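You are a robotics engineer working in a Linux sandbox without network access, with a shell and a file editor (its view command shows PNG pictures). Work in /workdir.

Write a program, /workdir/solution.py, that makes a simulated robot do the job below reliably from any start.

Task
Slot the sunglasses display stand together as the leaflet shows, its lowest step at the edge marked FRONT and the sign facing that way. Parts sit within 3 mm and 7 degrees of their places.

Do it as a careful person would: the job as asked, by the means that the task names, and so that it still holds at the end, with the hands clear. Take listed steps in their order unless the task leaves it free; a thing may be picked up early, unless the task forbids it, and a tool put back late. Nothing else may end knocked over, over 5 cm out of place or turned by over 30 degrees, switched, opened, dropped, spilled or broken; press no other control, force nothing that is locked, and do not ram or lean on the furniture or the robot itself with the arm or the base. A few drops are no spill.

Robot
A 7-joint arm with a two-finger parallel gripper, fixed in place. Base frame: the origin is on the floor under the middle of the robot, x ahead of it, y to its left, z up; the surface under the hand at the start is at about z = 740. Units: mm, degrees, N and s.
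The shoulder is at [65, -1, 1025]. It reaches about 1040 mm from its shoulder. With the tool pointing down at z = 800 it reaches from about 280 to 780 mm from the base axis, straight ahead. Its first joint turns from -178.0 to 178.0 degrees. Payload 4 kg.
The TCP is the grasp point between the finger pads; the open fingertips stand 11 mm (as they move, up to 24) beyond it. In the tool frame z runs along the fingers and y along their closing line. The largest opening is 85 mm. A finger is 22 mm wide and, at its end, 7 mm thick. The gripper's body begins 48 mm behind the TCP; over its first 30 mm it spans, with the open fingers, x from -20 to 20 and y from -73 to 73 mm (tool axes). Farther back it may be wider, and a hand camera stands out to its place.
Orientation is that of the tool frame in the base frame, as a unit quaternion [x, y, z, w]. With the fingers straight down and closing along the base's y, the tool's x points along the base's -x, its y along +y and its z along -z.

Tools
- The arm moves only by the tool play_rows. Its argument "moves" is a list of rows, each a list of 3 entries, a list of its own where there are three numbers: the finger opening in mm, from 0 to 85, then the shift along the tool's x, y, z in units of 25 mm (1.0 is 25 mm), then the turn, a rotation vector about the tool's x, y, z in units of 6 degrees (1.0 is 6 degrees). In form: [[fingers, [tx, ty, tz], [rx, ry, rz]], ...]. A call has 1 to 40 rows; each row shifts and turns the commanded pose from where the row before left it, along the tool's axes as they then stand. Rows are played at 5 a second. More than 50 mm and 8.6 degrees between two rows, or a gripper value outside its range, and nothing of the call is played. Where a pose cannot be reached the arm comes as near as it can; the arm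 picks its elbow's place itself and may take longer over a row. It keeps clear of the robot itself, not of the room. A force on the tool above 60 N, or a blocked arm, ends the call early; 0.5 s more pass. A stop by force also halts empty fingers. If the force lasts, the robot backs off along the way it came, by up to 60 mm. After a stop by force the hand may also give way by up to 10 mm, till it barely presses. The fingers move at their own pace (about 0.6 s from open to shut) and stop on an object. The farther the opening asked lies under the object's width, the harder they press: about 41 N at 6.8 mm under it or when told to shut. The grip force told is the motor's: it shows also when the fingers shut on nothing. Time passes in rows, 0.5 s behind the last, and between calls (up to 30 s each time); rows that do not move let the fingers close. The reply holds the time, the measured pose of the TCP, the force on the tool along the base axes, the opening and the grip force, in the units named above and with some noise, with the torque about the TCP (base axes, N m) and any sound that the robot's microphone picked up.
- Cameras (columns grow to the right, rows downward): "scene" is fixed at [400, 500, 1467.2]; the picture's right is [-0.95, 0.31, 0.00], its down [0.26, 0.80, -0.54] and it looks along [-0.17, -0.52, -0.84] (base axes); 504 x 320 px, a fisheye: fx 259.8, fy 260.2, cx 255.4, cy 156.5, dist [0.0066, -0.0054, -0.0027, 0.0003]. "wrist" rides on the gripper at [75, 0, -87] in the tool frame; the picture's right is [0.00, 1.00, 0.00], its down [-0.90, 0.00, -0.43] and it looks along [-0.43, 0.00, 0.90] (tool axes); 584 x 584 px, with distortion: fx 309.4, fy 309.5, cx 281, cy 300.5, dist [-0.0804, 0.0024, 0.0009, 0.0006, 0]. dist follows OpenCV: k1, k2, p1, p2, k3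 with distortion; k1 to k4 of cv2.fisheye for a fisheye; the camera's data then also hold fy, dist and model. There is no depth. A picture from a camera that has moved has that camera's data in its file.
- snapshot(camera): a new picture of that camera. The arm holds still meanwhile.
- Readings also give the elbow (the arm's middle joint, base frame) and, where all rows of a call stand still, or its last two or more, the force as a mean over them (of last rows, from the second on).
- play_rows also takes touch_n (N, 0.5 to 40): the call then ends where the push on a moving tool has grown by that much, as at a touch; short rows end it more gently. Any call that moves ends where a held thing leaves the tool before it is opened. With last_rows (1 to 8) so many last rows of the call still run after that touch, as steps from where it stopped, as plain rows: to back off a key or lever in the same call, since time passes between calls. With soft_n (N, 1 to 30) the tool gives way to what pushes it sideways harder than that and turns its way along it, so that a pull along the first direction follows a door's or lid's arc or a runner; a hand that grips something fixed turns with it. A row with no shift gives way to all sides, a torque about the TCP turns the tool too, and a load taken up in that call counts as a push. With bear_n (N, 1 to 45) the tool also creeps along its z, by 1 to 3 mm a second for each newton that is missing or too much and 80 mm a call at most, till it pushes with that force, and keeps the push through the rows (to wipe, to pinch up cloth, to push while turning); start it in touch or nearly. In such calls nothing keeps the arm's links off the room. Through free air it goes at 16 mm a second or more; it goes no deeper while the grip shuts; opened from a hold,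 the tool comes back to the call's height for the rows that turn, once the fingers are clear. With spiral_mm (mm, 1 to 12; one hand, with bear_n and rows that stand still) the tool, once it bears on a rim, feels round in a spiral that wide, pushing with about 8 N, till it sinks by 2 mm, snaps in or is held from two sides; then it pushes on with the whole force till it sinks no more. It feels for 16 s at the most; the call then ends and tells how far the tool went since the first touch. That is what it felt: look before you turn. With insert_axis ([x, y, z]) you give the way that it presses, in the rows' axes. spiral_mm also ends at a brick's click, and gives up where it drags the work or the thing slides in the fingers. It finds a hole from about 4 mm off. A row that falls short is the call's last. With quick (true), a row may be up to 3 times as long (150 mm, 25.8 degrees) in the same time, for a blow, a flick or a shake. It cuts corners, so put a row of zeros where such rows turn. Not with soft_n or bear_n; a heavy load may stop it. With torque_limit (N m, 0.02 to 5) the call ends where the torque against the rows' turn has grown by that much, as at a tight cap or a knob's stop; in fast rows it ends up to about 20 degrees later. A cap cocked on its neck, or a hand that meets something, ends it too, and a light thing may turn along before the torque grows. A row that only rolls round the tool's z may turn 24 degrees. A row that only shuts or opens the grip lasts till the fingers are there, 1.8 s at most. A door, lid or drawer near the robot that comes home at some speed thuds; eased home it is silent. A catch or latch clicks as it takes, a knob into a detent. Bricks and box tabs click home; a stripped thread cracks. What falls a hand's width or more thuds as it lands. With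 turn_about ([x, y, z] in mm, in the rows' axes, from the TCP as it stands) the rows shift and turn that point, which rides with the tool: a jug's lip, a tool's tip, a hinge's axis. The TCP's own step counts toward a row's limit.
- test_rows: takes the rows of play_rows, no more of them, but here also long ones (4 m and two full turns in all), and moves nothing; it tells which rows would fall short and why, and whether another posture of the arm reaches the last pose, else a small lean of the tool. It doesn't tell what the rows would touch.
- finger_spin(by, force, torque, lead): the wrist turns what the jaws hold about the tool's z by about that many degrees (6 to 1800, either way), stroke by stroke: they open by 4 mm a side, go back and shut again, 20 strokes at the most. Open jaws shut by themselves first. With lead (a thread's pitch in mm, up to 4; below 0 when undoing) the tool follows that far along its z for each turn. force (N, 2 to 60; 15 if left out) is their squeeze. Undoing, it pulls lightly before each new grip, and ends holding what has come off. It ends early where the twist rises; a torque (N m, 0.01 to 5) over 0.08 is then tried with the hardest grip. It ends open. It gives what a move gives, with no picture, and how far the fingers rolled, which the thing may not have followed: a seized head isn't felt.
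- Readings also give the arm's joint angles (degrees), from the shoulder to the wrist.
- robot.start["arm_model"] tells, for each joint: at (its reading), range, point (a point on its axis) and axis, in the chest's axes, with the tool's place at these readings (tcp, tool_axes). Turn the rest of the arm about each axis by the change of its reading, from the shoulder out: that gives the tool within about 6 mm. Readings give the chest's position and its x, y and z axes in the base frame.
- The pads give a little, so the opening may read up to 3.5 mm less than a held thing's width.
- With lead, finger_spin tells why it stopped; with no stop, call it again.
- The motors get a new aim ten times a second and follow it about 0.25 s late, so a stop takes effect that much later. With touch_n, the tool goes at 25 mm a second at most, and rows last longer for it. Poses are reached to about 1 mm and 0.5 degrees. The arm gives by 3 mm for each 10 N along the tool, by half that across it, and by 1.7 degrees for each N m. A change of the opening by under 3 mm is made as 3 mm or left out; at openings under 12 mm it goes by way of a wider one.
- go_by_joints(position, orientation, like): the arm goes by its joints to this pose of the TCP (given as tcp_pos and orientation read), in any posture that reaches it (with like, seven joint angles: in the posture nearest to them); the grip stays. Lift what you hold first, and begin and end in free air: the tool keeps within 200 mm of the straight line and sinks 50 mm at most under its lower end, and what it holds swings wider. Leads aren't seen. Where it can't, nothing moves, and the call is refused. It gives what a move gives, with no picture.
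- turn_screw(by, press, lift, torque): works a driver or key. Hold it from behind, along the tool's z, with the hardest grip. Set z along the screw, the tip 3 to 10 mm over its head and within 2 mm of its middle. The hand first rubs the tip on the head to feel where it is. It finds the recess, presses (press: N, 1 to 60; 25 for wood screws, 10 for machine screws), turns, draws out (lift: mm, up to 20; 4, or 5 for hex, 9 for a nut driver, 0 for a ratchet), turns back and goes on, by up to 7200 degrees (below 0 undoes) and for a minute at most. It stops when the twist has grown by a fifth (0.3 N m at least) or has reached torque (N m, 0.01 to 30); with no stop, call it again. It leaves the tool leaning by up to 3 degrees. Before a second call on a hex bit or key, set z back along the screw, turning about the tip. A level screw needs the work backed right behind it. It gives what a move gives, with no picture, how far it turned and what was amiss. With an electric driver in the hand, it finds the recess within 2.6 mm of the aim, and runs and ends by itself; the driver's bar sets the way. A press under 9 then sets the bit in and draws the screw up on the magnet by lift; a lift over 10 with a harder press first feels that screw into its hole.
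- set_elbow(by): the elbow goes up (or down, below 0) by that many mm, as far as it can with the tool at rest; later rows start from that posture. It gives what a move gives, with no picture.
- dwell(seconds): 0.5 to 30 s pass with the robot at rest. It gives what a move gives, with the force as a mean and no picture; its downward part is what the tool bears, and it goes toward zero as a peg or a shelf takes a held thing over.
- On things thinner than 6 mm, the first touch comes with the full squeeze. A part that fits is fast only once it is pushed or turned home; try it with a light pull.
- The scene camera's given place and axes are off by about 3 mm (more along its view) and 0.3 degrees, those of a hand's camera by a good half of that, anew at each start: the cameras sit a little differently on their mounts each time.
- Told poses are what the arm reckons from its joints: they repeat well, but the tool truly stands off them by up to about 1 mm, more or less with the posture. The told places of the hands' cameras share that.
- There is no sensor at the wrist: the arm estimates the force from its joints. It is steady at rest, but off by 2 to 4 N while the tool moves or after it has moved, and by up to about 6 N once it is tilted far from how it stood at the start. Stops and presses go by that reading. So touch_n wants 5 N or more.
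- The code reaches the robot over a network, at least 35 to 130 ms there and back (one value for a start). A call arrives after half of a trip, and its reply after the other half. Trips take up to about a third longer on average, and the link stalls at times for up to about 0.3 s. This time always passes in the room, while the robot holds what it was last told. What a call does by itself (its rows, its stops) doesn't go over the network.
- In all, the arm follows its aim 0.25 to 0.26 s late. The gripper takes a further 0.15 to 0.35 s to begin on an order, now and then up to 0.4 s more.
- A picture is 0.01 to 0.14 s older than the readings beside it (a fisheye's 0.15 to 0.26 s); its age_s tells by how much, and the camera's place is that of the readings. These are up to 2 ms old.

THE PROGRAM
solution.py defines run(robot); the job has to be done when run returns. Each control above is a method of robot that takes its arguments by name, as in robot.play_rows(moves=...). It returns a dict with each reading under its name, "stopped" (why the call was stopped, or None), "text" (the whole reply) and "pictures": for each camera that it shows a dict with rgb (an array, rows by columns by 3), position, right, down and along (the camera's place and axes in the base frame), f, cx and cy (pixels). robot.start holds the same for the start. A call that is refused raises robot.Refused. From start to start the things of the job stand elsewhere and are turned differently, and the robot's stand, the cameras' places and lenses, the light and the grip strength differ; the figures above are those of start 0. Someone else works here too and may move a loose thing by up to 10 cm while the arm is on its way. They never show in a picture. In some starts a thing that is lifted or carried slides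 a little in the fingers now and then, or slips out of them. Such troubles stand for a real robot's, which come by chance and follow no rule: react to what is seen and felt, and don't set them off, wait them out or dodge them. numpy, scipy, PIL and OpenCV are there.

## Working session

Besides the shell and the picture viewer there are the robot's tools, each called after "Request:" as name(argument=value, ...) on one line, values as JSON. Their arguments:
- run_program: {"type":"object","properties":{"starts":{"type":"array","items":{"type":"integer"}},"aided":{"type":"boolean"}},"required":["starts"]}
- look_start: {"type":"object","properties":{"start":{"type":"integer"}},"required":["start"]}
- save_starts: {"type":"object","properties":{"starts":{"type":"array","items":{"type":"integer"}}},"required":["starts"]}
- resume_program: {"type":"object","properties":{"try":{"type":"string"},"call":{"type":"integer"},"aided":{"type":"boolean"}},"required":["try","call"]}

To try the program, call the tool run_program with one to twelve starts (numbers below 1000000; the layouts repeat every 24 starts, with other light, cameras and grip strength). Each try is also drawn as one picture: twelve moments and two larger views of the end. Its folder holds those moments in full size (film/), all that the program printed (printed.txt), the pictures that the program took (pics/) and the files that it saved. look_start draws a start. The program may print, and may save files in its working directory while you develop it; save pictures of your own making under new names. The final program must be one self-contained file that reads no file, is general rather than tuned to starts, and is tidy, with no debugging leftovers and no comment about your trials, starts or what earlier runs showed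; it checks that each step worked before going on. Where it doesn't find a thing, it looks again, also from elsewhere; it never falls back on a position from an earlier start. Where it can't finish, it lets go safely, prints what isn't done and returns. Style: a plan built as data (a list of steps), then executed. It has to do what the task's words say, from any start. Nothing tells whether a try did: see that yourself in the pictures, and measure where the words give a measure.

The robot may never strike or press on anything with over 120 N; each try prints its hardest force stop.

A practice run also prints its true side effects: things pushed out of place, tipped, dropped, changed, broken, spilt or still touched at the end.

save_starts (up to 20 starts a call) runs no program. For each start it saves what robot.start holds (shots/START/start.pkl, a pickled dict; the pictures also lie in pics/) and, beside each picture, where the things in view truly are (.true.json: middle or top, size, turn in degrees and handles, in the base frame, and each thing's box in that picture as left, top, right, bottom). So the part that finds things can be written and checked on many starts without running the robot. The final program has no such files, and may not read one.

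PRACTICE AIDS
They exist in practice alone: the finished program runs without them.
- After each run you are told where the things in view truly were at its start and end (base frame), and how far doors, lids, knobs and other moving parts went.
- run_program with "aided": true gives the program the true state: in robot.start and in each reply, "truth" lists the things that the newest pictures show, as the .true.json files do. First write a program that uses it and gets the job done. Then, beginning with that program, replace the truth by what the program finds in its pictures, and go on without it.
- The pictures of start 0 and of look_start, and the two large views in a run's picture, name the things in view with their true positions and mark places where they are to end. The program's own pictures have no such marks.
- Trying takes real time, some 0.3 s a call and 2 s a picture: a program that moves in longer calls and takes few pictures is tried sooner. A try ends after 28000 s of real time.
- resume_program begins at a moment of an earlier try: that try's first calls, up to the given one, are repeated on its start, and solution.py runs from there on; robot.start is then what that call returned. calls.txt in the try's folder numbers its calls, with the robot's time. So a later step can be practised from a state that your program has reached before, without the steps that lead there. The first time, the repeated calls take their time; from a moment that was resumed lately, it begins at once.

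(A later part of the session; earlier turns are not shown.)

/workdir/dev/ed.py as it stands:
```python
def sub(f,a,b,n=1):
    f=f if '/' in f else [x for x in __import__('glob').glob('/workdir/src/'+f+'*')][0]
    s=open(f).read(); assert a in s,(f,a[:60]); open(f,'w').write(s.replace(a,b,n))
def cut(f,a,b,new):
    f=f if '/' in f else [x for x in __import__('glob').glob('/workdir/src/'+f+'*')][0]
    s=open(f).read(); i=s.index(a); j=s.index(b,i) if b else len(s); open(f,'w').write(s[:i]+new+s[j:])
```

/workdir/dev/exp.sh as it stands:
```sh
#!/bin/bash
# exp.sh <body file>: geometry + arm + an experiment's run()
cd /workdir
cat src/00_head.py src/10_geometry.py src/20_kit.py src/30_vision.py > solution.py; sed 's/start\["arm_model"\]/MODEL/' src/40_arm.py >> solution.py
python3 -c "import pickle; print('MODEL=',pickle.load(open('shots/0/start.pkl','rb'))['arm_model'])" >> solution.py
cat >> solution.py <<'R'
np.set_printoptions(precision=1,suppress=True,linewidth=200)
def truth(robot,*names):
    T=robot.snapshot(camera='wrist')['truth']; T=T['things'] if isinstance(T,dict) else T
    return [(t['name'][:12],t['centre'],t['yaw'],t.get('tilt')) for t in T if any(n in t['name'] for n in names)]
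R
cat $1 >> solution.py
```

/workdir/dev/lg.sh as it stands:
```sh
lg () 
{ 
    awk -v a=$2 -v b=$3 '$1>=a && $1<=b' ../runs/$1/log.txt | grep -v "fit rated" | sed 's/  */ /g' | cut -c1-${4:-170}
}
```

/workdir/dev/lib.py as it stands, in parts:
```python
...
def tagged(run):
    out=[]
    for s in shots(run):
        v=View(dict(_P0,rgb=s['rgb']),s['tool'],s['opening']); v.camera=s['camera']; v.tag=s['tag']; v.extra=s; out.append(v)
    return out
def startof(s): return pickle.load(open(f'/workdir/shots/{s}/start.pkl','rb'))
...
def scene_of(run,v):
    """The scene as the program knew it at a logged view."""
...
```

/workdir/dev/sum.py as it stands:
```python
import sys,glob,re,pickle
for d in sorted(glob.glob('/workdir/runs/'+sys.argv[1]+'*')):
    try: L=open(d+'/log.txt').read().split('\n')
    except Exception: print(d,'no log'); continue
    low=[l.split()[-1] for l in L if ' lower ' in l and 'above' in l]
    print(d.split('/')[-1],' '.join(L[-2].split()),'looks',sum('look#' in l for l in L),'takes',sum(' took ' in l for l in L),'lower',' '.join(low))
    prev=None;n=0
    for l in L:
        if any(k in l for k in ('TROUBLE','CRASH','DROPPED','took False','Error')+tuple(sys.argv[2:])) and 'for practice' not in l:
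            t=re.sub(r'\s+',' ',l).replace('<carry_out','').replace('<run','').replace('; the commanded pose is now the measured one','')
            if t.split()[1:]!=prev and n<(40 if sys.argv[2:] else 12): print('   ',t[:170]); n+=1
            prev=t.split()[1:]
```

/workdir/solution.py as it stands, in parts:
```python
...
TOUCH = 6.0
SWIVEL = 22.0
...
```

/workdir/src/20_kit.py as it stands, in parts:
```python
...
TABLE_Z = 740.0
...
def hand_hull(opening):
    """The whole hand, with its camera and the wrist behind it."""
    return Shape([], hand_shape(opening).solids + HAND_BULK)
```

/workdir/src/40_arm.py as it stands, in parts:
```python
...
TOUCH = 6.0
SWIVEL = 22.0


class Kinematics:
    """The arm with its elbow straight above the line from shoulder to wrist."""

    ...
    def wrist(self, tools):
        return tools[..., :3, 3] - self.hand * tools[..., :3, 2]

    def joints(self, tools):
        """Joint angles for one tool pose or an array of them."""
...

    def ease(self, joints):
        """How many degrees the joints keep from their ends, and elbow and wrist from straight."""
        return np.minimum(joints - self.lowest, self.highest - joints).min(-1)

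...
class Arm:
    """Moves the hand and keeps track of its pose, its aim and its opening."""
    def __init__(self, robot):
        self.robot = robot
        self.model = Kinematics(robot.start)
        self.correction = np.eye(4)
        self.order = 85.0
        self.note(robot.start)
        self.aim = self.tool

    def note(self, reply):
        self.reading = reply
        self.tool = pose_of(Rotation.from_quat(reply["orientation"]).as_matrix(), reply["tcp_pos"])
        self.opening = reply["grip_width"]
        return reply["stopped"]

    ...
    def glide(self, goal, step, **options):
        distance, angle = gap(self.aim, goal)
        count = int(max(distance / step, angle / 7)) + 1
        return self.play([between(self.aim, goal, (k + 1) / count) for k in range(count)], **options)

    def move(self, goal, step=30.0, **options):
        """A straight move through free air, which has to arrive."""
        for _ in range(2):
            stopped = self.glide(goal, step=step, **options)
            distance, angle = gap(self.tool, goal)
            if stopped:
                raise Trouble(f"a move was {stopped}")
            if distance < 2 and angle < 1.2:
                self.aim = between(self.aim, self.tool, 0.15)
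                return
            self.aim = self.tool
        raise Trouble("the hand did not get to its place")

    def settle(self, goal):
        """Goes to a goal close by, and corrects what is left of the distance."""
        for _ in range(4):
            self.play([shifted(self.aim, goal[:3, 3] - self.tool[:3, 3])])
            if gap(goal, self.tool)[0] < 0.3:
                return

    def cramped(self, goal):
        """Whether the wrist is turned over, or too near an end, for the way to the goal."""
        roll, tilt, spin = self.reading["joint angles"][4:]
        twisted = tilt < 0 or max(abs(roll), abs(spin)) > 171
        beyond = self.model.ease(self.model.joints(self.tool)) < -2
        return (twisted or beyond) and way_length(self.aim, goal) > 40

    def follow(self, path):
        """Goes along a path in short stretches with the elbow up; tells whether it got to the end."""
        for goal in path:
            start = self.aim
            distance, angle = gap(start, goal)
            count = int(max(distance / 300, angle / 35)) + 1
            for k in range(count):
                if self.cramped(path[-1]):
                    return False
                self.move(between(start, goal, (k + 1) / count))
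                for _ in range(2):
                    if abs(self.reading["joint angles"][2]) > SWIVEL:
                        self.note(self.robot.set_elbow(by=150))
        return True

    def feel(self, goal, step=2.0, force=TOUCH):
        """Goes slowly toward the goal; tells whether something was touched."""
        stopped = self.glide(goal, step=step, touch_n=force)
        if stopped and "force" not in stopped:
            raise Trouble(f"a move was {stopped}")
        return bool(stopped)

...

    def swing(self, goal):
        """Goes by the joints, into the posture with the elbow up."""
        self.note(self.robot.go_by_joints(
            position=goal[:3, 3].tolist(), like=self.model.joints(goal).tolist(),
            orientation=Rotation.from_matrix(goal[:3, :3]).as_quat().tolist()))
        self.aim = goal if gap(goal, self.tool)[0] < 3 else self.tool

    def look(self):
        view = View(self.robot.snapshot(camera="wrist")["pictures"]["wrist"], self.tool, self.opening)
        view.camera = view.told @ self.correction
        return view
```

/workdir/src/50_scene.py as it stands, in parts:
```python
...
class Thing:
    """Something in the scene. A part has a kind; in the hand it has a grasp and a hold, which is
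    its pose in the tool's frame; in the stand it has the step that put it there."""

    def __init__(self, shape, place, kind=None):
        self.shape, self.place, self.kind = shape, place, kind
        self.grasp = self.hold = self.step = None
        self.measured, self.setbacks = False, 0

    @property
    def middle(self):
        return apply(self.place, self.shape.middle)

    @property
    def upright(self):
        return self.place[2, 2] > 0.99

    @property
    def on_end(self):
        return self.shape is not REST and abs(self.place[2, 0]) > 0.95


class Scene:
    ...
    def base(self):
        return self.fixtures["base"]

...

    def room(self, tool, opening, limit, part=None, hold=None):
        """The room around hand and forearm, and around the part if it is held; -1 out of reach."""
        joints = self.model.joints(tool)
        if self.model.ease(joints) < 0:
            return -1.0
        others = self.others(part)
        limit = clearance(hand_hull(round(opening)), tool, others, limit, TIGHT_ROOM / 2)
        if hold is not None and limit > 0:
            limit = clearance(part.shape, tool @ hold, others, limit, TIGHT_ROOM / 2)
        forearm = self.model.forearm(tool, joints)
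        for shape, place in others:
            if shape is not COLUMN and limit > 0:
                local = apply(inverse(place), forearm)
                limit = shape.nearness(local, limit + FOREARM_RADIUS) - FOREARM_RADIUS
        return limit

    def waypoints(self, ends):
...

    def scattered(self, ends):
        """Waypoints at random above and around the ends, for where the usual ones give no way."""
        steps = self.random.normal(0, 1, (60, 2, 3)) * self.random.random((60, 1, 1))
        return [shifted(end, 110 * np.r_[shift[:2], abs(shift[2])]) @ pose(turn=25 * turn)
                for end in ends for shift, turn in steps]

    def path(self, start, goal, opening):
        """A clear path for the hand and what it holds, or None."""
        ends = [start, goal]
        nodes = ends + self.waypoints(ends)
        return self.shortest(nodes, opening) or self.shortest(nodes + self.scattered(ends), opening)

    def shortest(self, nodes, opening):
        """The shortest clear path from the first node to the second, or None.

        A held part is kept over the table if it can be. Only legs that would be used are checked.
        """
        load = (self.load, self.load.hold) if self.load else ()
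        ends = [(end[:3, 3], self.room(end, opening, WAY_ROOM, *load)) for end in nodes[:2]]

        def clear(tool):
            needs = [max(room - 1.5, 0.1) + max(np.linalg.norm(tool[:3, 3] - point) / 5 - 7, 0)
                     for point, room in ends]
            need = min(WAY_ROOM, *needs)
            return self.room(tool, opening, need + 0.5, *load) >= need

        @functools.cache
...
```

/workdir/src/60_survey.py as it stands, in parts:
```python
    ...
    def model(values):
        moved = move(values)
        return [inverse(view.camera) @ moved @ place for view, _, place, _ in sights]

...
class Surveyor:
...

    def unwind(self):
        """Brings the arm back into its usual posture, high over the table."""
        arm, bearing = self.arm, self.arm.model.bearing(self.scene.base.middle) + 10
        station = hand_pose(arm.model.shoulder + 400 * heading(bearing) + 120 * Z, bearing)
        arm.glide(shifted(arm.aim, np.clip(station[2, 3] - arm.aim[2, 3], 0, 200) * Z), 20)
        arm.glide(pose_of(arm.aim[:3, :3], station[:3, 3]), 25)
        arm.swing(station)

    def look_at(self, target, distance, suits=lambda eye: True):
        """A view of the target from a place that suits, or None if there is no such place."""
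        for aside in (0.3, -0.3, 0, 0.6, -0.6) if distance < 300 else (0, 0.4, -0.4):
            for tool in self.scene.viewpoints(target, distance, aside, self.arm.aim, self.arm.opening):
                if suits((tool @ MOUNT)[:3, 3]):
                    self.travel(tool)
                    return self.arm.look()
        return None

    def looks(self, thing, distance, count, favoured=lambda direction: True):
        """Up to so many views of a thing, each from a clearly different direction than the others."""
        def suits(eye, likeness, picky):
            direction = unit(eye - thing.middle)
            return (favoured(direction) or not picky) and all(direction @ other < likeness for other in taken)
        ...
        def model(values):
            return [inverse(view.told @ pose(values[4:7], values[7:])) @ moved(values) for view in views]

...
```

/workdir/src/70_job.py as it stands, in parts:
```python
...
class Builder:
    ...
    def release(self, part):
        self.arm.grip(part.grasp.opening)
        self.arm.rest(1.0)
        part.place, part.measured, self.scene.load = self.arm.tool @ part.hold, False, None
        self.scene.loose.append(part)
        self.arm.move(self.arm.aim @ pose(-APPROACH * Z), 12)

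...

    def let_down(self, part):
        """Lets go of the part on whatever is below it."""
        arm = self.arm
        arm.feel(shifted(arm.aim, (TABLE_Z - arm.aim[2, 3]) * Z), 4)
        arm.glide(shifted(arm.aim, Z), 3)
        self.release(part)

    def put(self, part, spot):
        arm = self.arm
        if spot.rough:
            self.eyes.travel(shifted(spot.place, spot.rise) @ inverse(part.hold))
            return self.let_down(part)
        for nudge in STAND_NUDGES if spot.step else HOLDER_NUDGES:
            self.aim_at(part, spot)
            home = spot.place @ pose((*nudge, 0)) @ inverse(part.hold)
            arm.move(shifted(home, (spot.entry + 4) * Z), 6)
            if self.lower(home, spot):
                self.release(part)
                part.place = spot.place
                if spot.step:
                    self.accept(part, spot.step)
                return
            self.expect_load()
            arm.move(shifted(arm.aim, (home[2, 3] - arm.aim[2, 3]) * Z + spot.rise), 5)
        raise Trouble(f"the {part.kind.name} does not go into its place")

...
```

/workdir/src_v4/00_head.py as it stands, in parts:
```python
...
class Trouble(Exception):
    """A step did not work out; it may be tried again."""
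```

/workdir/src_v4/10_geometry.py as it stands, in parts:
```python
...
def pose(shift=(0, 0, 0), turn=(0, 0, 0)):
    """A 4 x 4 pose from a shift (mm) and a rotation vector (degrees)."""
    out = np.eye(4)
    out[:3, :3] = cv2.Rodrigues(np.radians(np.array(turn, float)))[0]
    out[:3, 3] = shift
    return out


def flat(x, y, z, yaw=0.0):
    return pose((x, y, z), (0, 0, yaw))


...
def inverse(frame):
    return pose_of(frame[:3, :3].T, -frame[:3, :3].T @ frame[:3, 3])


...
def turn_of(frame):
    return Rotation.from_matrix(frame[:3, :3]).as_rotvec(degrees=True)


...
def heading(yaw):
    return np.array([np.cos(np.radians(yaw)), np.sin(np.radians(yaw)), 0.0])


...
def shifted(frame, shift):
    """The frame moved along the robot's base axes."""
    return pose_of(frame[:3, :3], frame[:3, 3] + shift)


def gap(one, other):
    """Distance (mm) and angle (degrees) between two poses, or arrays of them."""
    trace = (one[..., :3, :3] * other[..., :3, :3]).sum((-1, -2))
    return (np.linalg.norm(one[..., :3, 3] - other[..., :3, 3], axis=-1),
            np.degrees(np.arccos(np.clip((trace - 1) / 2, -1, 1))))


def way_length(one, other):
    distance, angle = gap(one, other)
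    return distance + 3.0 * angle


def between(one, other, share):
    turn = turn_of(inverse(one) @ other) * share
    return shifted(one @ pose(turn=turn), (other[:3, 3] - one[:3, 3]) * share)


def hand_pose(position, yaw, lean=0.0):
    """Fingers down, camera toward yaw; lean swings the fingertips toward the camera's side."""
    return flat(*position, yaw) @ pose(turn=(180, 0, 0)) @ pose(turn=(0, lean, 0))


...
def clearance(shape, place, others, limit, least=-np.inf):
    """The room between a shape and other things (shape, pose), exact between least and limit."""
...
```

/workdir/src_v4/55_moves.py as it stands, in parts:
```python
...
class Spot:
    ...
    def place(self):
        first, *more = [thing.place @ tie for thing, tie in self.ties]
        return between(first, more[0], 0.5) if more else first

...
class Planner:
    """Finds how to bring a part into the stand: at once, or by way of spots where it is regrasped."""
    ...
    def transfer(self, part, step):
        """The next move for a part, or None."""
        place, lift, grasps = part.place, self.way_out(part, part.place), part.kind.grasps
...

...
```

```bash
cd /workdir/dev; awk '$2>1200.5 && $2<1207' ../runs/026_start11/calls.txt; ls ../runs/029_start11; cat ../runs/029_start11/printed.txt | cut -c1-300 | head -20; cat ../runs/027_start11/printed.txt | cut -c1-300 | head -30
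```

```text
699 1201.1 s play_rows
700 1201.2 s snapshot
701 1202.8 s play_rows
702 1203.5 s play_rows
703 1204.7 s play_rows
704 1205.5 s play_rows
705 1206.3 s play_rows
calls.txt
film
film.png
printed.txt
solution.py
clock: 1202.8
tcp_pos: [298.7, 445.6, 1211.5]
orientation: [0.888, 0.246, 0.375, -0.104]
force: [1.3, 2.1, -0.5]
ft_torque: [0.12, 0.52, -0.48]
grip_width: 18.0
finger_force: 0.2
joint angles: [80.7, 2.9, -0.7, 90.3, 39.4, 60.3, -62.2]
elbow: [68.9, 20.0, 1445.0]
joints allow a turn about the tool's z of: [110.0, -230.0]
chest position: [-0.0, -0.1, 1024.8]
chest axes: [[1.0, 0.0, 0.0], [0.0, 1.0, 0.0], [0.0, 0.0, 1.0]]
start 384.8 [ -23.   40.  -13.  136. -128.   31.    3.] [ -13.   39.    0.  137. -121.   38.   -5.] [489.5  63.3 798.4] [307.9, -113.0, 1346.0]
elbow 385.7 [ -23.   40.  -13.  136. -128.   31.    3.] [ -13.   39.    0.  137. -121.   38.   -5.] [489.6  63.5 798.4] [307.9, -113.0, 1346.0]
elbow 386.6 [ -23.   40.  -13.  136. -128.   31.    3.] [ -13.   39.    0.  137. -121.   38.   -5.] [489.6  63.5 798.4] [307.9, -113.0, 1346.0]
swing0 388.0 [ -13.   39.    1.  137. -120.   38.   -6.] [ -14.   39.    0.  137. -121.   38.   -5.] [489.6  62.9 798.4] [319.1, -64.2, 1349.8]
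row 389.2 [ -15.   37.   -1.  132. -113.   34.  -16.] [ -13.   37.    0.  132. -112.   34.  -16.] [515.8  57.2 813.7] [305.0, -70.0, 1360.0]
row 390.3 [ -16.   36.   -4.  126. -103.   30.  -27.] [ -14.   36.    0.  126. -102.   32.  -28.] [541.6  50.8 828.6] [295.8, -75.0, 1364.7]
row 391.3 [-17.  35.  -5. 121. -93.  29. -38.] [-13.  35.   0. 121. -93.  32. -39.] [567.2  45.7 843.5] [290.9, -75.9, 1367.9]
row 392.3 [-10.  34.   0. 116. -72.  26. -61.] [-10.  34.   0. 116. -72.  26. -61.] [574.3  40.1 843. ] [290.0, -45.0, 1375.0]
row 393.3 [ -0.  34.   9. 110. -54.  28. -79.] [ -7.  34.   0. 110. -46.  25. -86.] [580.4  34.7 840.9] [294.9, -8.0, 1374.0]
row 394.4 [ 10.  35.  19. 105. -42.  33. -92.] [  -3.   35.    0.  104.  -23.   28. -108.] [586.3  29.8 840. ] [301.9, 36.0, 1366.9]
row 395.4 [  17.   38.   26.   99.  -33.   40. -100.] [   0.   37.    0.   98.   -7.   35. -122.] [593.   24.8 838.6] [312.9, 70.9, 1354.0]
swing 398.4 [   6.   42.   -0.   86.   11.   50. -136.] [   6.   42.    0.   86.   11.   50. -135.] [605.6  14.4 835.8] [343.0, 25.0, 1335.0]
(np.float64(0.5781871107176556), np.float64(0.17442922724270668))
swing 400.0 [  13.   50.    3.   73.   19.   66. -137.] [  11.   50.    0.   73.   22.   66. -139.] [618.    4.5 833.9] [377.0, 65.8, 1293.1]
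(np.float64(0.32582977150651965), np.float64(0.11217749919563245))
swing 401.6 [  16.   60.    2.   59.   30.   81. -136.] [  15.   60.    0.   59.   31.   82. -137.] [630.3  -5.2 831.5] [410.9, 94.0, 1236.0]
(np.float64(0.6244960968653186), np.float64(0.23223195623307422))
swing 403.0 [  19.   70.    2.   46.   38.   95. -130.] [  18.   70.    0.   46.   40.   95. -131.] [643.2 -16.2 828.8] [436.9, 123.0, 1167.1]
(np.float64(0.3803962933573804), np.float64(0.3255297593089038))
clock: 403.0
tcp_pos: [643.2, -16.2, 828.8]
orientation: [-0.552, 0.72, -0.255, -0.334]
force: [-1.9, 2.2, -0.8]
ft_torque: [-0.53, 0.21, -0.1]
grip_width: 22.0
finger_force: 28.4
joint angles: [18.9, 70.3, 2.5, 45.7, 37.9, 94.7, -130.0]
elbow: [436.9, 123.0, 1167.1]
chest position: [-0.0, -0.1, 1024.8]
chest axes: [[1.0, 0.0, 0.0], [0.0, 1.0, 0.0], [0.0, 0.0, 1.0]]
```

```bash
cd /workdir/dev; cat > e.py <<'Q'
def run(robot):
    arm=Arm(robot); arm.order=18
    def rows(goal,n):
        ps=[between(arm.aim,goal,k/n) for k in range(n+1)]
        st=[inverse(a)@b for a,b in zip(ps,ps[1:])]
        return [[18.0,(s[:3,3]/25).tolist(),(turn_of(s)/6).tolist()] for s in st]
    print(robot.start['text'][-300:])
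    for name,d in (('+z',Z),('-z',-Z),('+x',X),('-x',-X),('+y',Y),('-y',-Y)):
        g=shifted(arm.aim,100*d)
        r=robot.test_rows(moves=rows(g,10))
        print(name,arm.model.joints(g),r['text'][:420].replace('\n',' | '))
    st=arm.aim
    for d in (Z,-Y,-X):
        g=shifted(st,50*d); s=arm.glide(g,30); print(d,s,gap(arm.tool,g),arm.reading['joint angles'],arm.model.joints(g),arm.reading['text'].split('\n')[-1]); arm.aim=arm.tool
        arm.swing(st); print('   back',gap(arm.tool,st),arm.reading['joint angles'])
Q
./exp.sh dev/e.py
```

```text
(no output)
```

Request:
resume_program(try="026_start11", call=702, aided=true)

```text
start 11: the program ran to its end; ended at 1211 s after 12 calls; force stops 0; side effects: none; picture: runs/031_start11/film.png
truly, at the start (base frame, mm): stepped side middle [143.0, 657.0, 838.0], turned -154.0 degrees; stepped side middle [215.0, 692.0, 838.0], turned -154.0 degrees; cross rail middle [567.0, 188.0, 767.0], turned -49.0 degrees; red nose rest middle [446.0, 193.0, 772.0], turned -176.0 degrees; cross rail middle [611.0, 227.0, 767.0], turned -49.0 degrees; yellow nose rest middle [496.0, 67.0, 750.0], turned 130.0 degrees; cross rail middle [654.0, 265.0, 767.0], turned -49.0 degrees; blue nose rest middle [498.0, 282.0, 772.0], turned 50.0 degrees; header sign middle [67.0, 619.0, 785.0], turned -64.0 degrees; display base middle [406.0, 413.0, 749.0], turned -45.0 degrees; right display stand parts board middle [582.0, 201.0, 751.0], turned -49.0 degrees
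truly, at the end (base frame, mm): stepped side middle [455.0, 364.0, 832.0], turned -45.0 degrees; stepped side middle [357.0, 463.0, 832.0], turned -45.0 degrees; cross rail middle [367.0, 374.0, 786.0], turned -45.0 degrees; red nose rest middle [367.0, 374.0, 801.0], turned 135.0 degrees; cross rail middle [397.0, 404.0, 824.0], turned 135.0 degrees; yellow nose rest middle [216.0, 386.0, 750.0], turned 3.0 degrees; cross rail middle [428.0, 435.0, 862.0], turned 135.0 degrees; blue nose rest middle [507.0, 274.0, 772.0], turned 48.0 degrees; header sign middle [452.0, 460.0, 922.0], turned -45.0 degrees
 [0.12, 0.52, -0.48]
grip_width: 18.0
finger_force: 0.2
joint angles: [80.7, 2.9, -0.7, 90.3, 39.4, 60.3, -62.2]
elbow: [68.9, 20.0, 1445.0]
joints allow a turn about the tool's z of: [110.0, -230.0]
chest position: [-0.0, -0.1, 1024.8]
chest axes: [[1.0, 0.0, 0.0], [0.0, 1.0, 0.0], [0.0, 0.0, 1.0]]
+z [ 81.7   4.3   0.   70.4  35.   75.3 -50.5] every row is in reach
-z [ 81.7   5.8   0.  105.8  49.1  47.2 -78.6] every row is in reach
+x [ 65.9   6.7   0.   86.1  31.6  51.6 -46.8] every row is in reach
-x [ 98.8   2.9  -0.   90.3  44.3  72.  -76.5] every row is in reach
+y [ 83.6  16.5   0.   73.6  39.3  64.1 -62.1] every row is in reach
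-y [ 78.2 -10.6   0.  102.7  37.7  59.2 -58.6] every row is in reach
[0. 0. 1.] None (np.float64(1.489966442575114), np.float64(0.16136195798151734)) [70.3, 3.5, -12.1, 80.7, 37.7, 68.0, -56.7] [ 81.7   3.    0.   81.1  36.8  67.7 -56.3] chest axes: [[1.0, 0.0, 0.0], [0.0, 1.0, 0.0], [0.0, 0.0, 1.0]]
   back (np.float64(0.7810249675906173), np.float64(0.15106421839217646)) [79.8, 2.8, -1.8, 90.3, 39.7, 60.5, -62.5]
[-0. -1. -0.] None (np.float64(0.36055512754640207), np.float64(0.22840079682950018)) [78.1, -3.9, -1.8, 97.2, 38.8, 59.1, -60.9] [ 80.2  -3.9   0.   97.   39.   59.6 -61.3] chest axes: [[1.0, 0.0, 0.0], [0.0, 1.0, 0.0], [0.0, 0.0, 1.0]]
   back (np.float64(0.8124038404635359), np.float64(0.11101678775709371)) [78.5, 3.0, -3.2, 90.1, 39.8, 60.5, -62.5]
[-1. -0. -0.] None (np.float64(0.5099019513592717), np.float64(0.22840079682950018)) [83.0, 2.6, -7.5, 90.8, 43.0, 66.2, -70.1] [ 90.3   2.4  -0.   90.9  42.4  66.1 -69.9] chest axes: [[1.0, 0.0, 0.0], [0.0, 1.0, -0.0001], [0.0, 0.0001, 1.0]]
   back (np.float64(0.8124038404636408), np.float64(0.16117499280242753)) [77.5, 3.1, -4.1, 90.2, 39.8, 60.4, -62.5]
```

```bash
cd /workdir/dev; python3 sum.py 026; sed -n 80,140p lib.py; cat falltest.py | head -40
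```

```text
026_start1 548.8 END 9 looks 58 takes 10 lower 1.7 -0.1 0.1 0.2 0.5 0.2 0.4 0.3 0.1 0.3
     437.4 TROUBLE accept<put<carry<advance the sign does not sit in its place
026_start102 1268.6 END 9 looks 132 takes 16 lower 1.5 -0.1 11.8 1.8 0.8 0.8 0.2 0.0 2.0 0.1 0.3 -0.0 0.2 -1.1 -0.3
     131.0 TROUBLE accept<put<carry<advance the side does not sit in its place
     440.2 TROUBLE travel<aim_at<put<carry there is no clear way for the hand
     440.2 TROUBLE travel<aim_at<put<free_hand there is no clear way for the hand
     654.8 took False
     684.0 TROUBLE take<carry<advance the fingers met something on the way to the blue nose rest
    1060.5 TROUBLE accept<put<carry<advance the sign does not sit in its place
026_start11 1231.0 END 9 looks 117 takes 14 lower 0.3 0.2 0.7 0.1 0.1 0.8 3.7 3.2 2.3 1.1 -0.4 0.2 -0.7
     387.4 TROUBLE move<follow<travel<aim_at the hand did not get to its place
     418.1 TROUBLE move<release<let_down<free_hand the hand did not get to its place
     724.5 TROUBLE accept<put<carry<advance the sign does not sit in its place
    1203.5 TROUBLE move<follow<travel<look_at the hand did not get to its place
026_start111 582.7 END 9 looks 59 takes 11 lower 1.0 -0.3 -0.0 -0.9 0.2 0.2 2.1 0.1 -0.1 0.5 0.9
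026_start117 721.5 END 9 looks 71 takes 11 lower -0.4 2.1 0.2 0.1 -0.6 0.3 2.4 -0.7 1.3 0.9 14.4 14.7 -0.6
     340.4 TROUBLE expect_load<take<carry<advance the red nose rest is not in the fingers
026_start138 644.5 END 9 looks 62 takes 12 lower 3.6 -0.2 -0.2 0.1 0.2 -0.3 1.2 1.8 0.6 0.3 0.6 -1.0
     93.0 TROUBLE move<follow<travel<aim_at a move was stopped in row 8: the arm was blocked (arm near the robot's body)
026_start17 47.1 END 0 looks 1 takes 0 lower 
     8.6 TROUBLE travel<look_at<survey there is no clear way for the hand
026_start4 780.1 END 9 looks 79 takes 13 lower -0.1 11.3 1.8 1.1 -0.4 0.5 -0.2 2.8 -0.0 1.0 1.0 0.4 -0.3 0.4
     161.4 TROUBLE accept<put<carry<advance the side does not sit in its place
     641.3 TROUBLE accept<put<carry<advance the sign does not sit in its place
    b=[t for t in T if t['name']=='display base']
    if not b: return None
    B=flat(*b[0]['centre'][:2],740,b[0]['yaw']); sc.fixtures['base']=Thing(BASE,B)
    sc.table_frame=B; sc.table_extent=np.array([[-590,-226],[595,500]]); sc.fixtures['wall']=Thing(WALL,B@pose((595,0,0)))
    P=B@flat(290,-20,0); Q=B@flat(-350,-20,0); L=B@flat(0,205,0)
    for t in T:
        F=flat(*t['centre'][:2],740,t['yaw'])
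        if t['name'].startswith('right'): P=F
        if t['name'].startswith('left'): Q=F
        if 'leaflet' in t['name']: L=F@pose((0,-96,0))
    sc.fixtures.update({'rail board':Thing(RAIL_BOARD,P),'side board':Thing(SIDE_BOARD,Q),'leaflet':Thing(LEAFLET,L)})
    sc.loose=[Thing(SIDE,Q@flat(0,h.y,12),SIDE_KIND) for h in SIDE_HOLDERS]+[Thing(RAIL,P@flat(0,h.y,12),RAIL_KIND) for h in RAIL_HOLDERS]+[Thing(SIGN,Q@flat(0,-80,12),SIGN_KIND)]
    for k in REST_KINDS:
        t=[t for t in T if t['name']==k.name][0]; z=t['centre'][2]
        i=0 if t['tilt']<20 else 3 if t['tilt']>100 else 2 if z==751 else 1
        sc.loose.append(Thing(REST,flat(*t['centre'][:2],752 if z>765 else 740,t['yaw']+(90 if i==1 else 0))@REST_STANCES[i],k))
    return sc
def show(run,idx,cols=3,size=500,overlay=True,crop=None):
    vs=tagged(run); ims=[]
    for i in idx:
        v=vs[i]; e=v.extra; items=[(globals()[n],p) for n,p,k,l in e['things'] if len(globals()[n].points)]
        if e['load']: items.append((globals()[e['load'][0]],v.tool@e['load'][1]))
        im=draw(v,items if overlay else [],2,crop); im=cv2.resize(im,(size,size*im.shape[0]//im.shape[1]),interpolation=cv2.INTER_AREA)
        cv2.putText(im,f'{i} {v.tag[:28]}',(5,15),0,.5,(0,0,255)); ims.append(im)
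    tile(ims,cols)
def scene_of(run,v):
    """The scene as the program knew it at a logged view."""
    s=int(run.split('start')[-1]); sc=Scene(Kinematics(startof(s%24))); K={k.name:k for k in PLATE_KINDS+REST_KINDS}
    N={'BASE':'base','RAIL_BOARD':'rail board','SIDE_BOARD':'side board','LEAFLET':'leaflet','WALL':'wall','TABLE':'table','COLUMN':'column'}
    for n,p,k,l in v.extra['things']:
        t=Thing(globals()[n],p,K.get(k))
        if not k: sc.fixtures[N[n]]=t
        elif l: sc.loose.append(t)
        else: t.step=PLAN[len(sc.built)]; sc.built[t.step.name]=t
    sc.table_frame=sc.base.place; sc.table_extent=v.extra.get('extent',np.array([[-590,-226],[595,500]]))
    return sc
def eyes_of(run,v):
    e=Surveyor(None,scene_of(run,v)); e.palette=Palette(tagged(run)[0]); return e
def simulate(sc,step,part,tool):
    pl=Planner(sc); line=''; t0=time.time(); ok=False
    for k in range(5):
        f=pl.transfer(part,step)
        if not f: line+=' FAIL'; break
        g,lift,spot=f; target=spot.place
        try:
            p1=sc.path(tool,part.place@g.hand@pose(-APPROACH*Z),g.opening)
            sc.loose.remove(part); sc.load=part; part.hold=inverse(g.hand)
            p2=sc.path(shifted(part.place@g.hand,lift),shifted(target@g.hand,spot.rise),g.width)
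        except Trouble: pass
        if not(p1 and p2): line+=' NOPATH'; p1=p2=[]
        a,b=leans_of(part.place@g.hand)[0],leans_of(target@g.hand)[0]
        line+=' '+('' if spot.step else 'R' if spot.rough else 'H' if spot.entry else 'U' if target[2,2]>.9 else 'L')+f'{a:.0f}'+(f'>{b:.0f}' if abs(a-b)>3 else '')+(f'w{g.width}' if g.width not in (6,20,24) else '')+('~' if np.linalg.norm(lift)>33 else '')+(f'({len(p1)}{len(p2)})' if max(len(p1),len(p2))>3 else '')
        sc.load=None; tool=target@g.hand@pose(-APPROACH*Z); part.place=target
        if part not in sc.loose: sc.loose.append(part)
        if spot.step: ok=True; break
        if spot.rough: part.place=flat(*part.middle[:2],740,yaw_of(target[:,0]))@stance(part.shape,90*X)
        elif target[2,2]>.9 and part.shape is REST: part.place=flat(*target[:2,3],740,yaw_of(target[:,0]))
    sc.loose.remove(part); part.place=pl.stand_spots(step)[0].place; part.step=step; sc.built[step.name]=part
    return line+(f'[{time.time()-t0:.0f}s]' if time.time()-t0>6 else ''),tool
from lib import *
from multiprocessing import Pool
def one(job):
    k,seed=job; r=np.random.default_rng(seed*10+k); s=[0,2,5,7,8,12,14,22][seed%8]
    sc=truth_scene(s); pl=Planner(sc)
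    sc.loose=[p for p in sc.loose if p.shape is not REST]
    for step in PLAN[:k]:
        p=[p for p in sc.loose if p.kind is step.kind]
        p=p[0] if p else Thing(REST,None,step.kind)
        if p in sc.loose: sc.loose.remove(p)
        p.place=pl.stand_spots(step)[0].place; p.step=step; sc.built[step.name]=p
    step=PLAN[k]; part=[p for p in sc.loose if p.kind is step.kind][0]; oth=sc.others(part)
    while 1:
        pt=apply(sc.base.place,(r.uniform(-50,380)*(1 if step.kind is RAIL_KIND else -1),r.uniform(-130,110),0))
        place=flat(*pt,r.uniform(0,360))@stance(part.shape,r.choice([-90,90])*X)
        for h in (0,12,18,22,34):
            c=clearance(part.shape,shifted(place,h*Z),oth,5)
            if c>-.1: break
        if -.1<c<.1: break
    part.place=shifted(place,h*Z)
    l,_=simulate(sc,step,part,hand_pose(sc.base.place[:3,3]+(0,0,300),sc.model.bearing(sc.base.place[:3,3])))
    return f'{seed}h{h}:{l}'
if __name__=='__main__':
  with Pool(2) as P:
    for k in map(int,sys.argv[2:]): print(PLAN[k].name,' | '.join(P.map(one,[(k,s) for s in range(int(sys.argv[1]))],1)),flush=True)
```

```bash
cd /workdir/dev; rm -rf ../src_v5; cp -r ../src ../src_v5; cat > p.py <<'Q'
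from ed import *
sub('40','SWIVEL = 22.0\n','''SWIVEL = 22.0
# With the wrist bent less than this, rows let the elbow drift, so the arm goes by its joints.
STRAIGHT_WRIST = 45.0
JOINT_STRIDE = np.array((8, 8, 8, 8, 18, 18, 18))
''')
sub('40','''    def ease(self, joints):''','''    def tool(self, joints):
        """The tool's pose at any joint angles."""
        swing, pitch, swivel, bend, roll, tilt, spin = joints
        upper = flat(*self.shoulder, swing) @ pose(turn=pitch * Y) @ pose(self.upper * Z, -swivel * Z)
        fore = upper @ pose(turn=bend * Y) @ pose(self.fore * Z, -roll * Z)
        return fore @ pose(turn=tilt * Y) @ pose(self.hand * Z, (180 - spin) * Z)

    def stretches(self, start, goal):
        """Cuts a straight way into stretches; gives the end of each, and whether it is to go by joints."""
        distance, angle = gap(start, goal)
        count = int(way_length(start, goal) / 6) + 1
        tools = np.array([between(start, goal, k / count) for k in range(count + 1)])
        joints = self.joints(tools)
        strides = (np.abs(np.diff(joints, axis=0)) / JOINT_STRIDE).max(1)
        for by_joints, steps in itertools.groupby(range(count), lambda k: joints[k + 1, 5] < STRAIGHT_WRIST):
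            steps = np.array(list(steps))
            sums = np.cumsum(np.maximum(by_joints * strides[steps], max(distance / 300, angle / 35) / count))
            for total in np.linspace(0, sums[-1], int(sums[-1]) + 2)[1:]:
                yield tools[steps[np.abs(sums - total).argmin()] + 1], by_joints

    def ease(self, joints):''')
cut('40','    def move(self','    def settle(','''    def reach(self, goal, step=30.0):
        """A straight move through free air; tells whether it arrived."""
        for _ in range(2):
            stopped = self.glide(goal, step)
            if stopped and "robot's body" not in stopped:
                raise Trouble(f"a move was {stopped}")
            distance, angle = gap(self.tool, goal)
            self.stuck = distance > 2 or angle > 1.2
            self.aim = between(self.aim, self.tool, 1 if self.stuck else 0.15)
            if not self.stuck:
                return True
        return False

    def move(self, goal, step=30.0):
        if not self.reach(goal, step):
            raise Trouble("the hand did not get to its place")

''')
cut('40','    def cramped(','    def feel(','''    def cramped(self, goal):
        """Whether the arm is stuck, or its wrist turned over or too near an end for the way to the goal."""
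        roll, tilt, spin = self.joints[4:]
        twisted = tilt < 0 or max(abs(roll), abs(spin)) > 171
        beyond = self.model.ease(self.model.joints(self.tool)) < -2
        return self.stuck or (twisted or beyond) and way_length(self.aim, goal) > 40

    def follow(self, path):
        """Goes along a path in short stretches with the elbow up; tells whether it got to the end."""
        for goal in path:
            for end, by_joints in self.model.stretches(self.aim, goal):
                if self.cramped(path[-1]):
                    return False
                if not (by_joints and way_length(self.aim, path[-1]) > 15 and self.swing(end)):
                    self.reach(end)
                for _ in range(2):
                    if abs(self.joints[2]) > SWIVEL:
                        self.note(self.robot.set_elbow(by=150))
        return not self.stuck

''')
cut('40','    def swing(','    def look(','''    def swing(self, goal, joints=None):
        """Goes by the joints, into the given posture or that with the elbow up; tells whether it did."""
        joints = self.model.joints(goal) if joints is None else joints
        try:
            stopped = self.note(self.robot.go_by_joints(
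                position=goal[:3, 3].tolist(), like=joints.tolist(),
                orientation=Rotation.from_matrix(goal[:3, :3]).as_quat().tolist()))
        except self.robot.Refused:
            return False
        arrived = gap(goal, self.tool)[0] < 3
        self.aim, self.stuck = goal if arrived else self.tool, False
        if stopped:
            raise Trouble(f"a move was {stopped}")
        return arrived

''')
sub('40','''        self.order = 85.0
''','''        self.order, self.stuck = 85.0, False
''')
sub('40','''        self.opening = reply["grip_width"]
''','''        self.joints, self.opening = np.array(reply["joint angles"]), reply["grip_width"]
''')
cut('50','    def room(self','        forearm = self.model','''    def hand_room(self, tool, opening, limit, part=None, hold=None):
        """The room around the hand, and around the part if it is held."""
        others = self.others(part)
        limit = clearance(hand_hull(round(opening)), tool, others, limit, TIGHT_ROOM / 2)
        if hold is not None and limit > 0:
            limit = clearance(part.shape, tool @ hold, others, limit, TIGHT_ROOM / 2)
        return limit

    def room(self, tool, opening, limit, part=None, hold=None):
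        """The room around hand, held part and forearm; -1 out of reach."""
        joints = self.model.joints(tool)
        if self.model.ease(joints) < 0:
            return -1.0
        limit = self.hand_room(tool, opening, limit, part, hold)
''')
sub('50','''        for shape, place in others:
            if shape is not COLUMN''','''        for shape, place in self.others(part):
            if shape is not COLUMN''')
cut('50','    def scattered(','    def path(','''    def scattered(self, ends):
        """Waypoints at random above the ends and between their postures, for where the usual ones fail."""
        steps = self.random.normal(0, 1, (40, 2, 3)) * self.random.random((40, 1, 1))
        around = [shifted(end, 110 * np.r_[shift[:2], abs(shift[2])]) @ pose(turn=25 * turn)
                  for end in ends for shift, turn in steps]
        first, last = self.model.joints(np.array(ends))
        shares = self.random.random((120, 1))
        sways = self.random.normal((0, -12, 0, -12, 0, 10, 0), (10, 8, 0, 8, 15, 12, 15), (len(shares), 7))
        postures = first + shares * (last - first) + 2 * np.sqrt(shares * (1 - shares)) * sways
        return around + [self.model.tool(joints) for joints in postures]

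''')
sub('50','''    @property
    def things(self):''','''    @property
    def held(self):
        """The part in the hand and its hold, or nothing."""
        return (self.load, self.load.hold) if self.load else ()

    @property
    def things(self):''')
sub('50','''        load = (self.load, self.load.hold) if self.load else ()
        ends =''','''        load = self.held
        ends =''')
cut('60','    def unwind(','    def look_at(','''    def unwind(self):
        """Brings the arm back into its usual posture: by its joints, as soon as that way is clear."""
        arm, scene, model = self.arm, self.scene, self.arm.model
        bearing = model.bearing(scene.base.middle) + 10
        station = hand_pose(model.shoulder + 400 * heading(bearing) + 120 * Z, bearing)
        for _ in range(6):
            for goal in [shifted(arm.aim, rise * Z) for rise in (60, 140) if arm.aim[2, 3] < station[2, 3] - rise
                         ] + [station]:
                strides = int(np.abs(model.joints(goal) - arm.joints).max() / 30) + 1
                way = np.linspace(arm.joints, model.joints(goal), 4 * strides + 1)
                if (model.ease(way[-1]) > 4
                        and all(scene.hand_room(model.tool(joints), arm.opening, 11, *scene.held) > 10
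                                for joints in way[1:])
                        and all(arm.swing(model.tool(joints), joints) for joints in way[4::4])):
                    return
            toward = station[:3, 3] - arm.aim[:3, 3]
            toward = toward[2] * Z if toward[2] > 30 else toward
            arm.glide(shifted(arm.aim, toward * 90 / max(np.linalg.norm(toward), 90)), 20, touch_n=2 * TOUCH)
        arm.swing(station)

''')
cut('70','    def let_down(','    def put(','''    def let_down(self, part):
        """Lets go of the part on whatever is below it, once that bears it."""
        arm = self.arm
        if not arm.feel(shifted(arm.aim, (TABLE_Z - arm.aim[2, 3]) * Z), 4):
            arm.stuck = True
            raise Trouble(f"the {part.kind.name} cannot be set down here")
        arm.glide(shifted(arm.aim, Z), 3)
        self.release(part)

''')
Q
python3 p.py; cat > t.py <<'Q'
from lib import *
K=Kinematics(startof(11))
for q,tcp in (([96.5,29.1,16.9,69.6,5.7,60.4,-33.9],[169.6,618.6,1070]),([-23,40,-13,136,-128,31,3],[489.5,63.3,798.4]),([17,38,26,99,-33,40,-100],[593,24.8,838.6])):
    T=K.tool(q); print(T[:3,3]-tcp,Rotation.from_matrix(T[:3,:3]).as_quat(),K.joints(T))
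q=np.array([30,40,0,100,50,40,-100.]); print(K.joints(K.tool(q)))
a=K.tool([-13,39,0,137,-121,38,-5]); b=K.tool([18,70,0,46,40,95,-131])
for e,j in K.stretches(a,b): print(j,e[:3,3],K.joints(e))
print(list(K.stretches(a,a)))
Q
python3 t.py; . lg.sh; lg 026_start102 395 470 220
```

```text
[ 1.45 -2.87  2.05] [ 0.88  0.42  0.2  -0.1 ] [ 86.86  28.41   0.    69.6   16.46  61.61 -40.94]
[ 7.79 -0.38  3.21] [-0.33  0.88  0.12  0.33] [ -13.32   39.29    0.    136.   -121.41   37.85   -5.37]
[-7.95 -0.3   3.7 ] [-0.44  0.89 -0.01  0.1 ] [   0.12   35.65    0.     99.     -7.58   35.11 -121.42]
[  30.   40.    0.  100.   50.   40. -100.]
True [502.17  60.86 804.26] [  -8.54   34.92    0.    130.45 -106.95   25.17  -22.43]
True [510.2   56.39 805.73] [ -6.1   33.71   0.   126.43 -91.34  19.64 -39.08]
True [516.22  53.03 806.83] [ -4.34  33.27   0.   123.33 -74.4   17.07 -56.46]
True [520.23  50.8  807.57] [ -3.2   33.17   0.   121.21 -61.2   16.38 -69.81]
True [526.25  47.44 808.68] [ -1.54  33.29   0.   117.99 -41.52  17.03 -89.51]
True [532.27  44.09 809.78] [   0.05   33.69    0.    114.71  -25.29   19.33 -105.54]
True [542.3   38.5  811.62] [   2.55   34.93    0.    109.14   -7.42   25.29 -122.65]
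True [556.35  30.67 814.2 ] [   5.74   37.65    0.    101.15    6.11   35.28 -134.28]
True [568.38  23.96 816.41] [   8.18   40.72    0.     94.14   13.     44.16 -138.79]
False [606.5    2.72 823.41] [  14.23   53.61    0.     71.09   26.7    71.17 -140.17]
False [644.62 -18.53 830.41] [  18.   70.    0.   46.   40.   95. -131.]
[(array([[ -0.57,  -0.67,   0.48, 488.13],
       [ -0.51,   0.74,   0.43,  68.69],
       [ -0.65,  -0.  ,  -0.76, 801.68],
       [  0.  ,   0.  ,   0.  ,   1.  ]]), np.True_)]
 405.5 play glide<feel<travel 15 z 871.1 aim 870.8 F [1.6, 0.2, -0.5] w 20.0 41.8 []
 405.5 slow path 7.7
 416.8 play glide<feel<travel 15 z 941.7 aim 940.8 F [1.6, 0.6, -1.3] w 20.0 41.4 []
 416.8 slow path 8.0
 428.4 play glide<feel<travel 15 z 1013.1 aim 1010.8 F [0.6, 0.3, -1.8] w 20.0 41.5 []
 428.4 slow path 8.2
 440.2 play glide<feel<travel 15 z 1083.4 aim 1080.8 F [-0.3, 0.2, -2.2] w 20.0 42.1 []
 440.2 TROUBLE travel<aim_at<put<carry there is no clear way for the hand
 440.2 slow path 7.9
 440.2 TROUBLE travel<aim_at<put<free_hand there is no clear way for the hand
 460.0 went 2 [642. -24. 802.] q [ 8. 54. -3. 72. 30. 62. 62.] w 20.0
 462.8 play glide<feel<let_down 16 stopped in row 11: the force on the tool changed by as much as was ask z 768.9 aim 740.0 F [-0.8, -0.9, 0.1] w 20.0 42.1 []
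 464.8 grip 29 -> 29.1 0.1
 469.1 grip 30 -> 29.1 0.1
```

```bash
cd /workdir/dev; . lg.sh; lg 026_start102 355 400 220; sed -i 's/arm.opening, 11, \*scene.held) > 10/arm.opening, 15, *scene.held) > 14/' ../src/60_survey.py
```

```text
 360.7 play glide<feel<lower 23 stopped in row 20: the force on the tool changed by as much as was ask z 874.7 aim 862.5 F [0.7, -0.8, 0.6] w 6.0 39.9 []
 361.9 play glide<lower<put 3 z 874.7 aim 870.7 F [-0.6, -2.3, 6.7] w 6.0 40.5 []
 362.9 play glide<lower<put 2 z 874.7 aim 874.0 F [0.6, -1.1, 2.5] w 6.0 40.3 []
 362.9 lower True above home 0.2
 363.9 grip 18 -> 18.0 0.1
 367.0 look#42 accept<put<carry
 367.0 fit shows_home BASE 6 [-0.21 -0.09 0. 0. 0. 0.02] 1036 0.81 0.75 ok
 367.0 fit shows_home RAIL 1 [ 1.07 -0.21 -0.37 -0.19 -0.06 0.02] 143 0.9 0.9 ok
 367.0 DONE top rail
 373.1 went 1 [488. -64. 821.] q [-28. 33. -9. 115. -27. 30. 97.] w 18.0
 373.1 look#43 look_at<looks<inspect_rest
 377.7 went 1 [537. 26. 841.] q [ 17. 36. 22. 99. -17. 47. 1.] w 18.0
 377.7 look#44 look_at<looks<inspect_rest
 377.7 settle red nose rest True [575. -35.9 750.4] up [-0.95 -0. -0.33]
 377.7 transfer red nose rest lean [-24. 0.] > [71. 0.] w 20 29 tcp in part [-19. 0. 19.] lift [ 0. 0. 32.] to table [298. 310. 742.] up [-0.2 0. 1. ]
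 380.0 grip 29 -> 28.8 0.1
 387.6 went 2 [567. -64. 823.] q [ -9. 44. 20. 92. -45. 59. -52.] w 28.8
 387.6 look#45 take<carry<advance
 387.6 fit take REST 1 [ 0.71 -0.07 0.03 0.01 -0.01 -0.74] 95 0.99 0.98 ok
 391.3 play glide<feel<take 11 z 768.8 aim 768.8 F [1.5, -0.3, 0.6] w 28.8 0.0 []
 392.7 grip 0 -> 20.0 41.6
 394.5 play glide<feel<lift 6 z 801.2 aim 800.8 F [1.0, 0.2, -1.9] w 20.0 42.1 []
 394.5 took True
 394.5 slow path 7.4
```

```bash
cd /workdir/dev; cat > t.py <<'Q'
from lib import *
run='026_start102'; v=tagged(run)[45]; sc=scene_of(run,v)
part=[p for p in sc.loose if p.kind is REST_KINDS[0]][0]
pl=Planner(sc); K=sc.model
for seed in range(6):
    pl.random=np.random.default_rng(seed)
    g,lift,spot=pl.transfer(part,PLAN[5])
    a=shifted(part.place@g.hand,lift); b=shifted(spot.place@g.hand,spot.rise)
    sc.loose.remove(part); sc.load=part; part.hold=inverse(g.hand)
    t=time.time(); nodes=[a,b]+sc.waypoints([a,b]); p0=sc.shortest(nodes,g.width); t1=time.time()-t
    r=[]
    for k in range(3):
        t=time.time(); p=sc.shortest(nodes+sc.scattered([a,b]),g.width); r.append((len(p) if p else None,round(time.time()-t,1)))
    print(spot.place[:3,3].round(),K.joints(a).round(),K.joints(b).round(),len(p0) if p0 else None,round(t1,1),r)
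    sc.loose.append(part); sc.load=None
Q
python3 t.py
```

```text
[295. 306. 743.] [-19.  45.   0.  93. -33.  48. -63.] [105.  72.  -0. 140. 100.  74. 147.] None 1.8 [(None, 7.4), (None, 7.5), (None, 7.2)]
[295. 306. 743.] [-19.  45.   0.  93. -33.  48. -63.] [105.  72.  -0. 140. 100.  74. 147.] None 1.8 [(None, 7.3), (None, 7.5), (None, 7.4)]
[295. 306. 743.] [-19.  45.   0.  93. -33.  48. -63.] [105.  72.  -0. 140. 100.  74. 147.] None 1.8 [(None, 7.0), (None, 7.5), (None, 7.5)]
[295. 306. 743.] [-19.  45.   0.  93. -33.  48. -63.] [105.  72.  -0. 140. 100.  74. 147.] None 1.8 [(None, 7.4), (None, 7.3), (None, 7.2)]
[295. 306. 743.] [-19.  45.   0.  93. -33.  48. -63.] [105.  72.  -0. 140. 100.  74. 147.] None 1.8 [(None, 6.9), (None, 6.4), (None, 6.8)]
[295. 306. 743.] [-19.  45.   0.  93. -33.  48. -63.] [105.  72.  -0. 140. 100.  74. 147.] None 1.8 [(None, 6.8), (None, 6.8), (None, 6.9)]
```

```bash
cd /workdir/dev; cat > t.py <<'Q'
from lib import *
run='026_start102'; v=tagged(run)[45]; sc=scene_of(run,v)
part=[p for p in sc.loose if p.kind is REST_KINDS[0]][0]
pl=Planner(sc); K=sc.model
g,lift,spot=pl.transfer(part,PLAN[5])
a=shifted(part.place@g.hand,lift); b=shifted(spot.place@g.hand,spot.rise)
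sc.loose.remove(part); sc.load=part; part.hold=inverse(g.hand)
print(K.lowest,K.highest,b,K.wrist(b),sc.base.place[:3,3],{n:t.place[:3,3] for n,t in sc.fixtures.items()})
for dz in (0,20,45,100,170,250,350):
    t=shifted(b,dz*Z); print(dz,K.joints(t).round(),sc.room(t,20,30,*sc.held))
for s in np.linspace(0,1,11):
    q=K.joints(a)*(1-s)+K.joints(b)*s; q2=q+4*s*(1-s)*np.array([0,-12,0,-12,0,10,0]); print(round(s,1),K.tool(q2)[:3,3],sc.room(K.tool(q2),20,30,*sc.held))
nodes=[a,b]+sc.waypoints([a,b])+sc.scattered([a,b]); print(len(nodes),sum(sc.room(n,20,16,*sc.held)>15 for n in nodes))
Q
python3 t.py
```

```text
[-169.   -6. -175.   12. -144.   20. -154.] [169. 125. 175. 145. 144. 117. 154.] [[  0.31   0.26   0.91 281.59]
 [  0.08  -0.97   0.24 302.42]
 [  0.95   0.    -0.33 787.18]
 [  0.     0.     0.     1.  ]] [ -1.17 227.02 887.95] [405.82 413.16 740.04] {'table': array([  0.,   0., 740.]), 'column': array([  59.9,    0. , 1024.9]), 'base': array([405.82, 413.16, 740.04]), 'wall': array([825.19,  -1.15, 740.  ]), 'leaflet': array([601.06, 502.07, 740.  ]), 'rail board': array([583.55, 195.71, 740.  ]), 'side board': array([105.96, 666.63, 740.  ])}
0 [105.  72.  -0. 140. 100.  74. 147.] 22.035638828823906
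20 [105.  68.  -0. 141. 100.  73. 149.] 30.0
45 [105.  63.  -0. 143.  99.  73. 152.] 30.0
100 [105.  51.  -0. 146.  96.  72. 162.] -1.0
170 [105.  34.  -0. 146.  90.  71. 180.] -1.0
250 [ 105.   16.   -0.  142.   82.   73. -157.] -1.0
350 [ 105.   -0.   -0.  131.   75.   78. -130.] 30.0
0.0 [573.65 -40.75 800.72] 20.723101884734604
0.1 [520.09  35.22 803.86] 23.95804952938579
0.2 [460.94  73.6  804.46] 26.971863662215227
0.3 [413.64  83.73 808.04] 30.0
0.4 [387.72  81.17 817.22] 30.0
0.5 [383.55  83.2  831.28] 30.0
0.6 [392.46 103.92 846.1 ] 30.0
0.7 [399.06 149.03 854.95] 30.0
0.8 [386.69 211.62 850.27] 30.0
0.9 [345.69 271.7  827.02] 23.44999232959691
1.0 [281.59 302.42 787.18] 22.03563882882355
291 177
```

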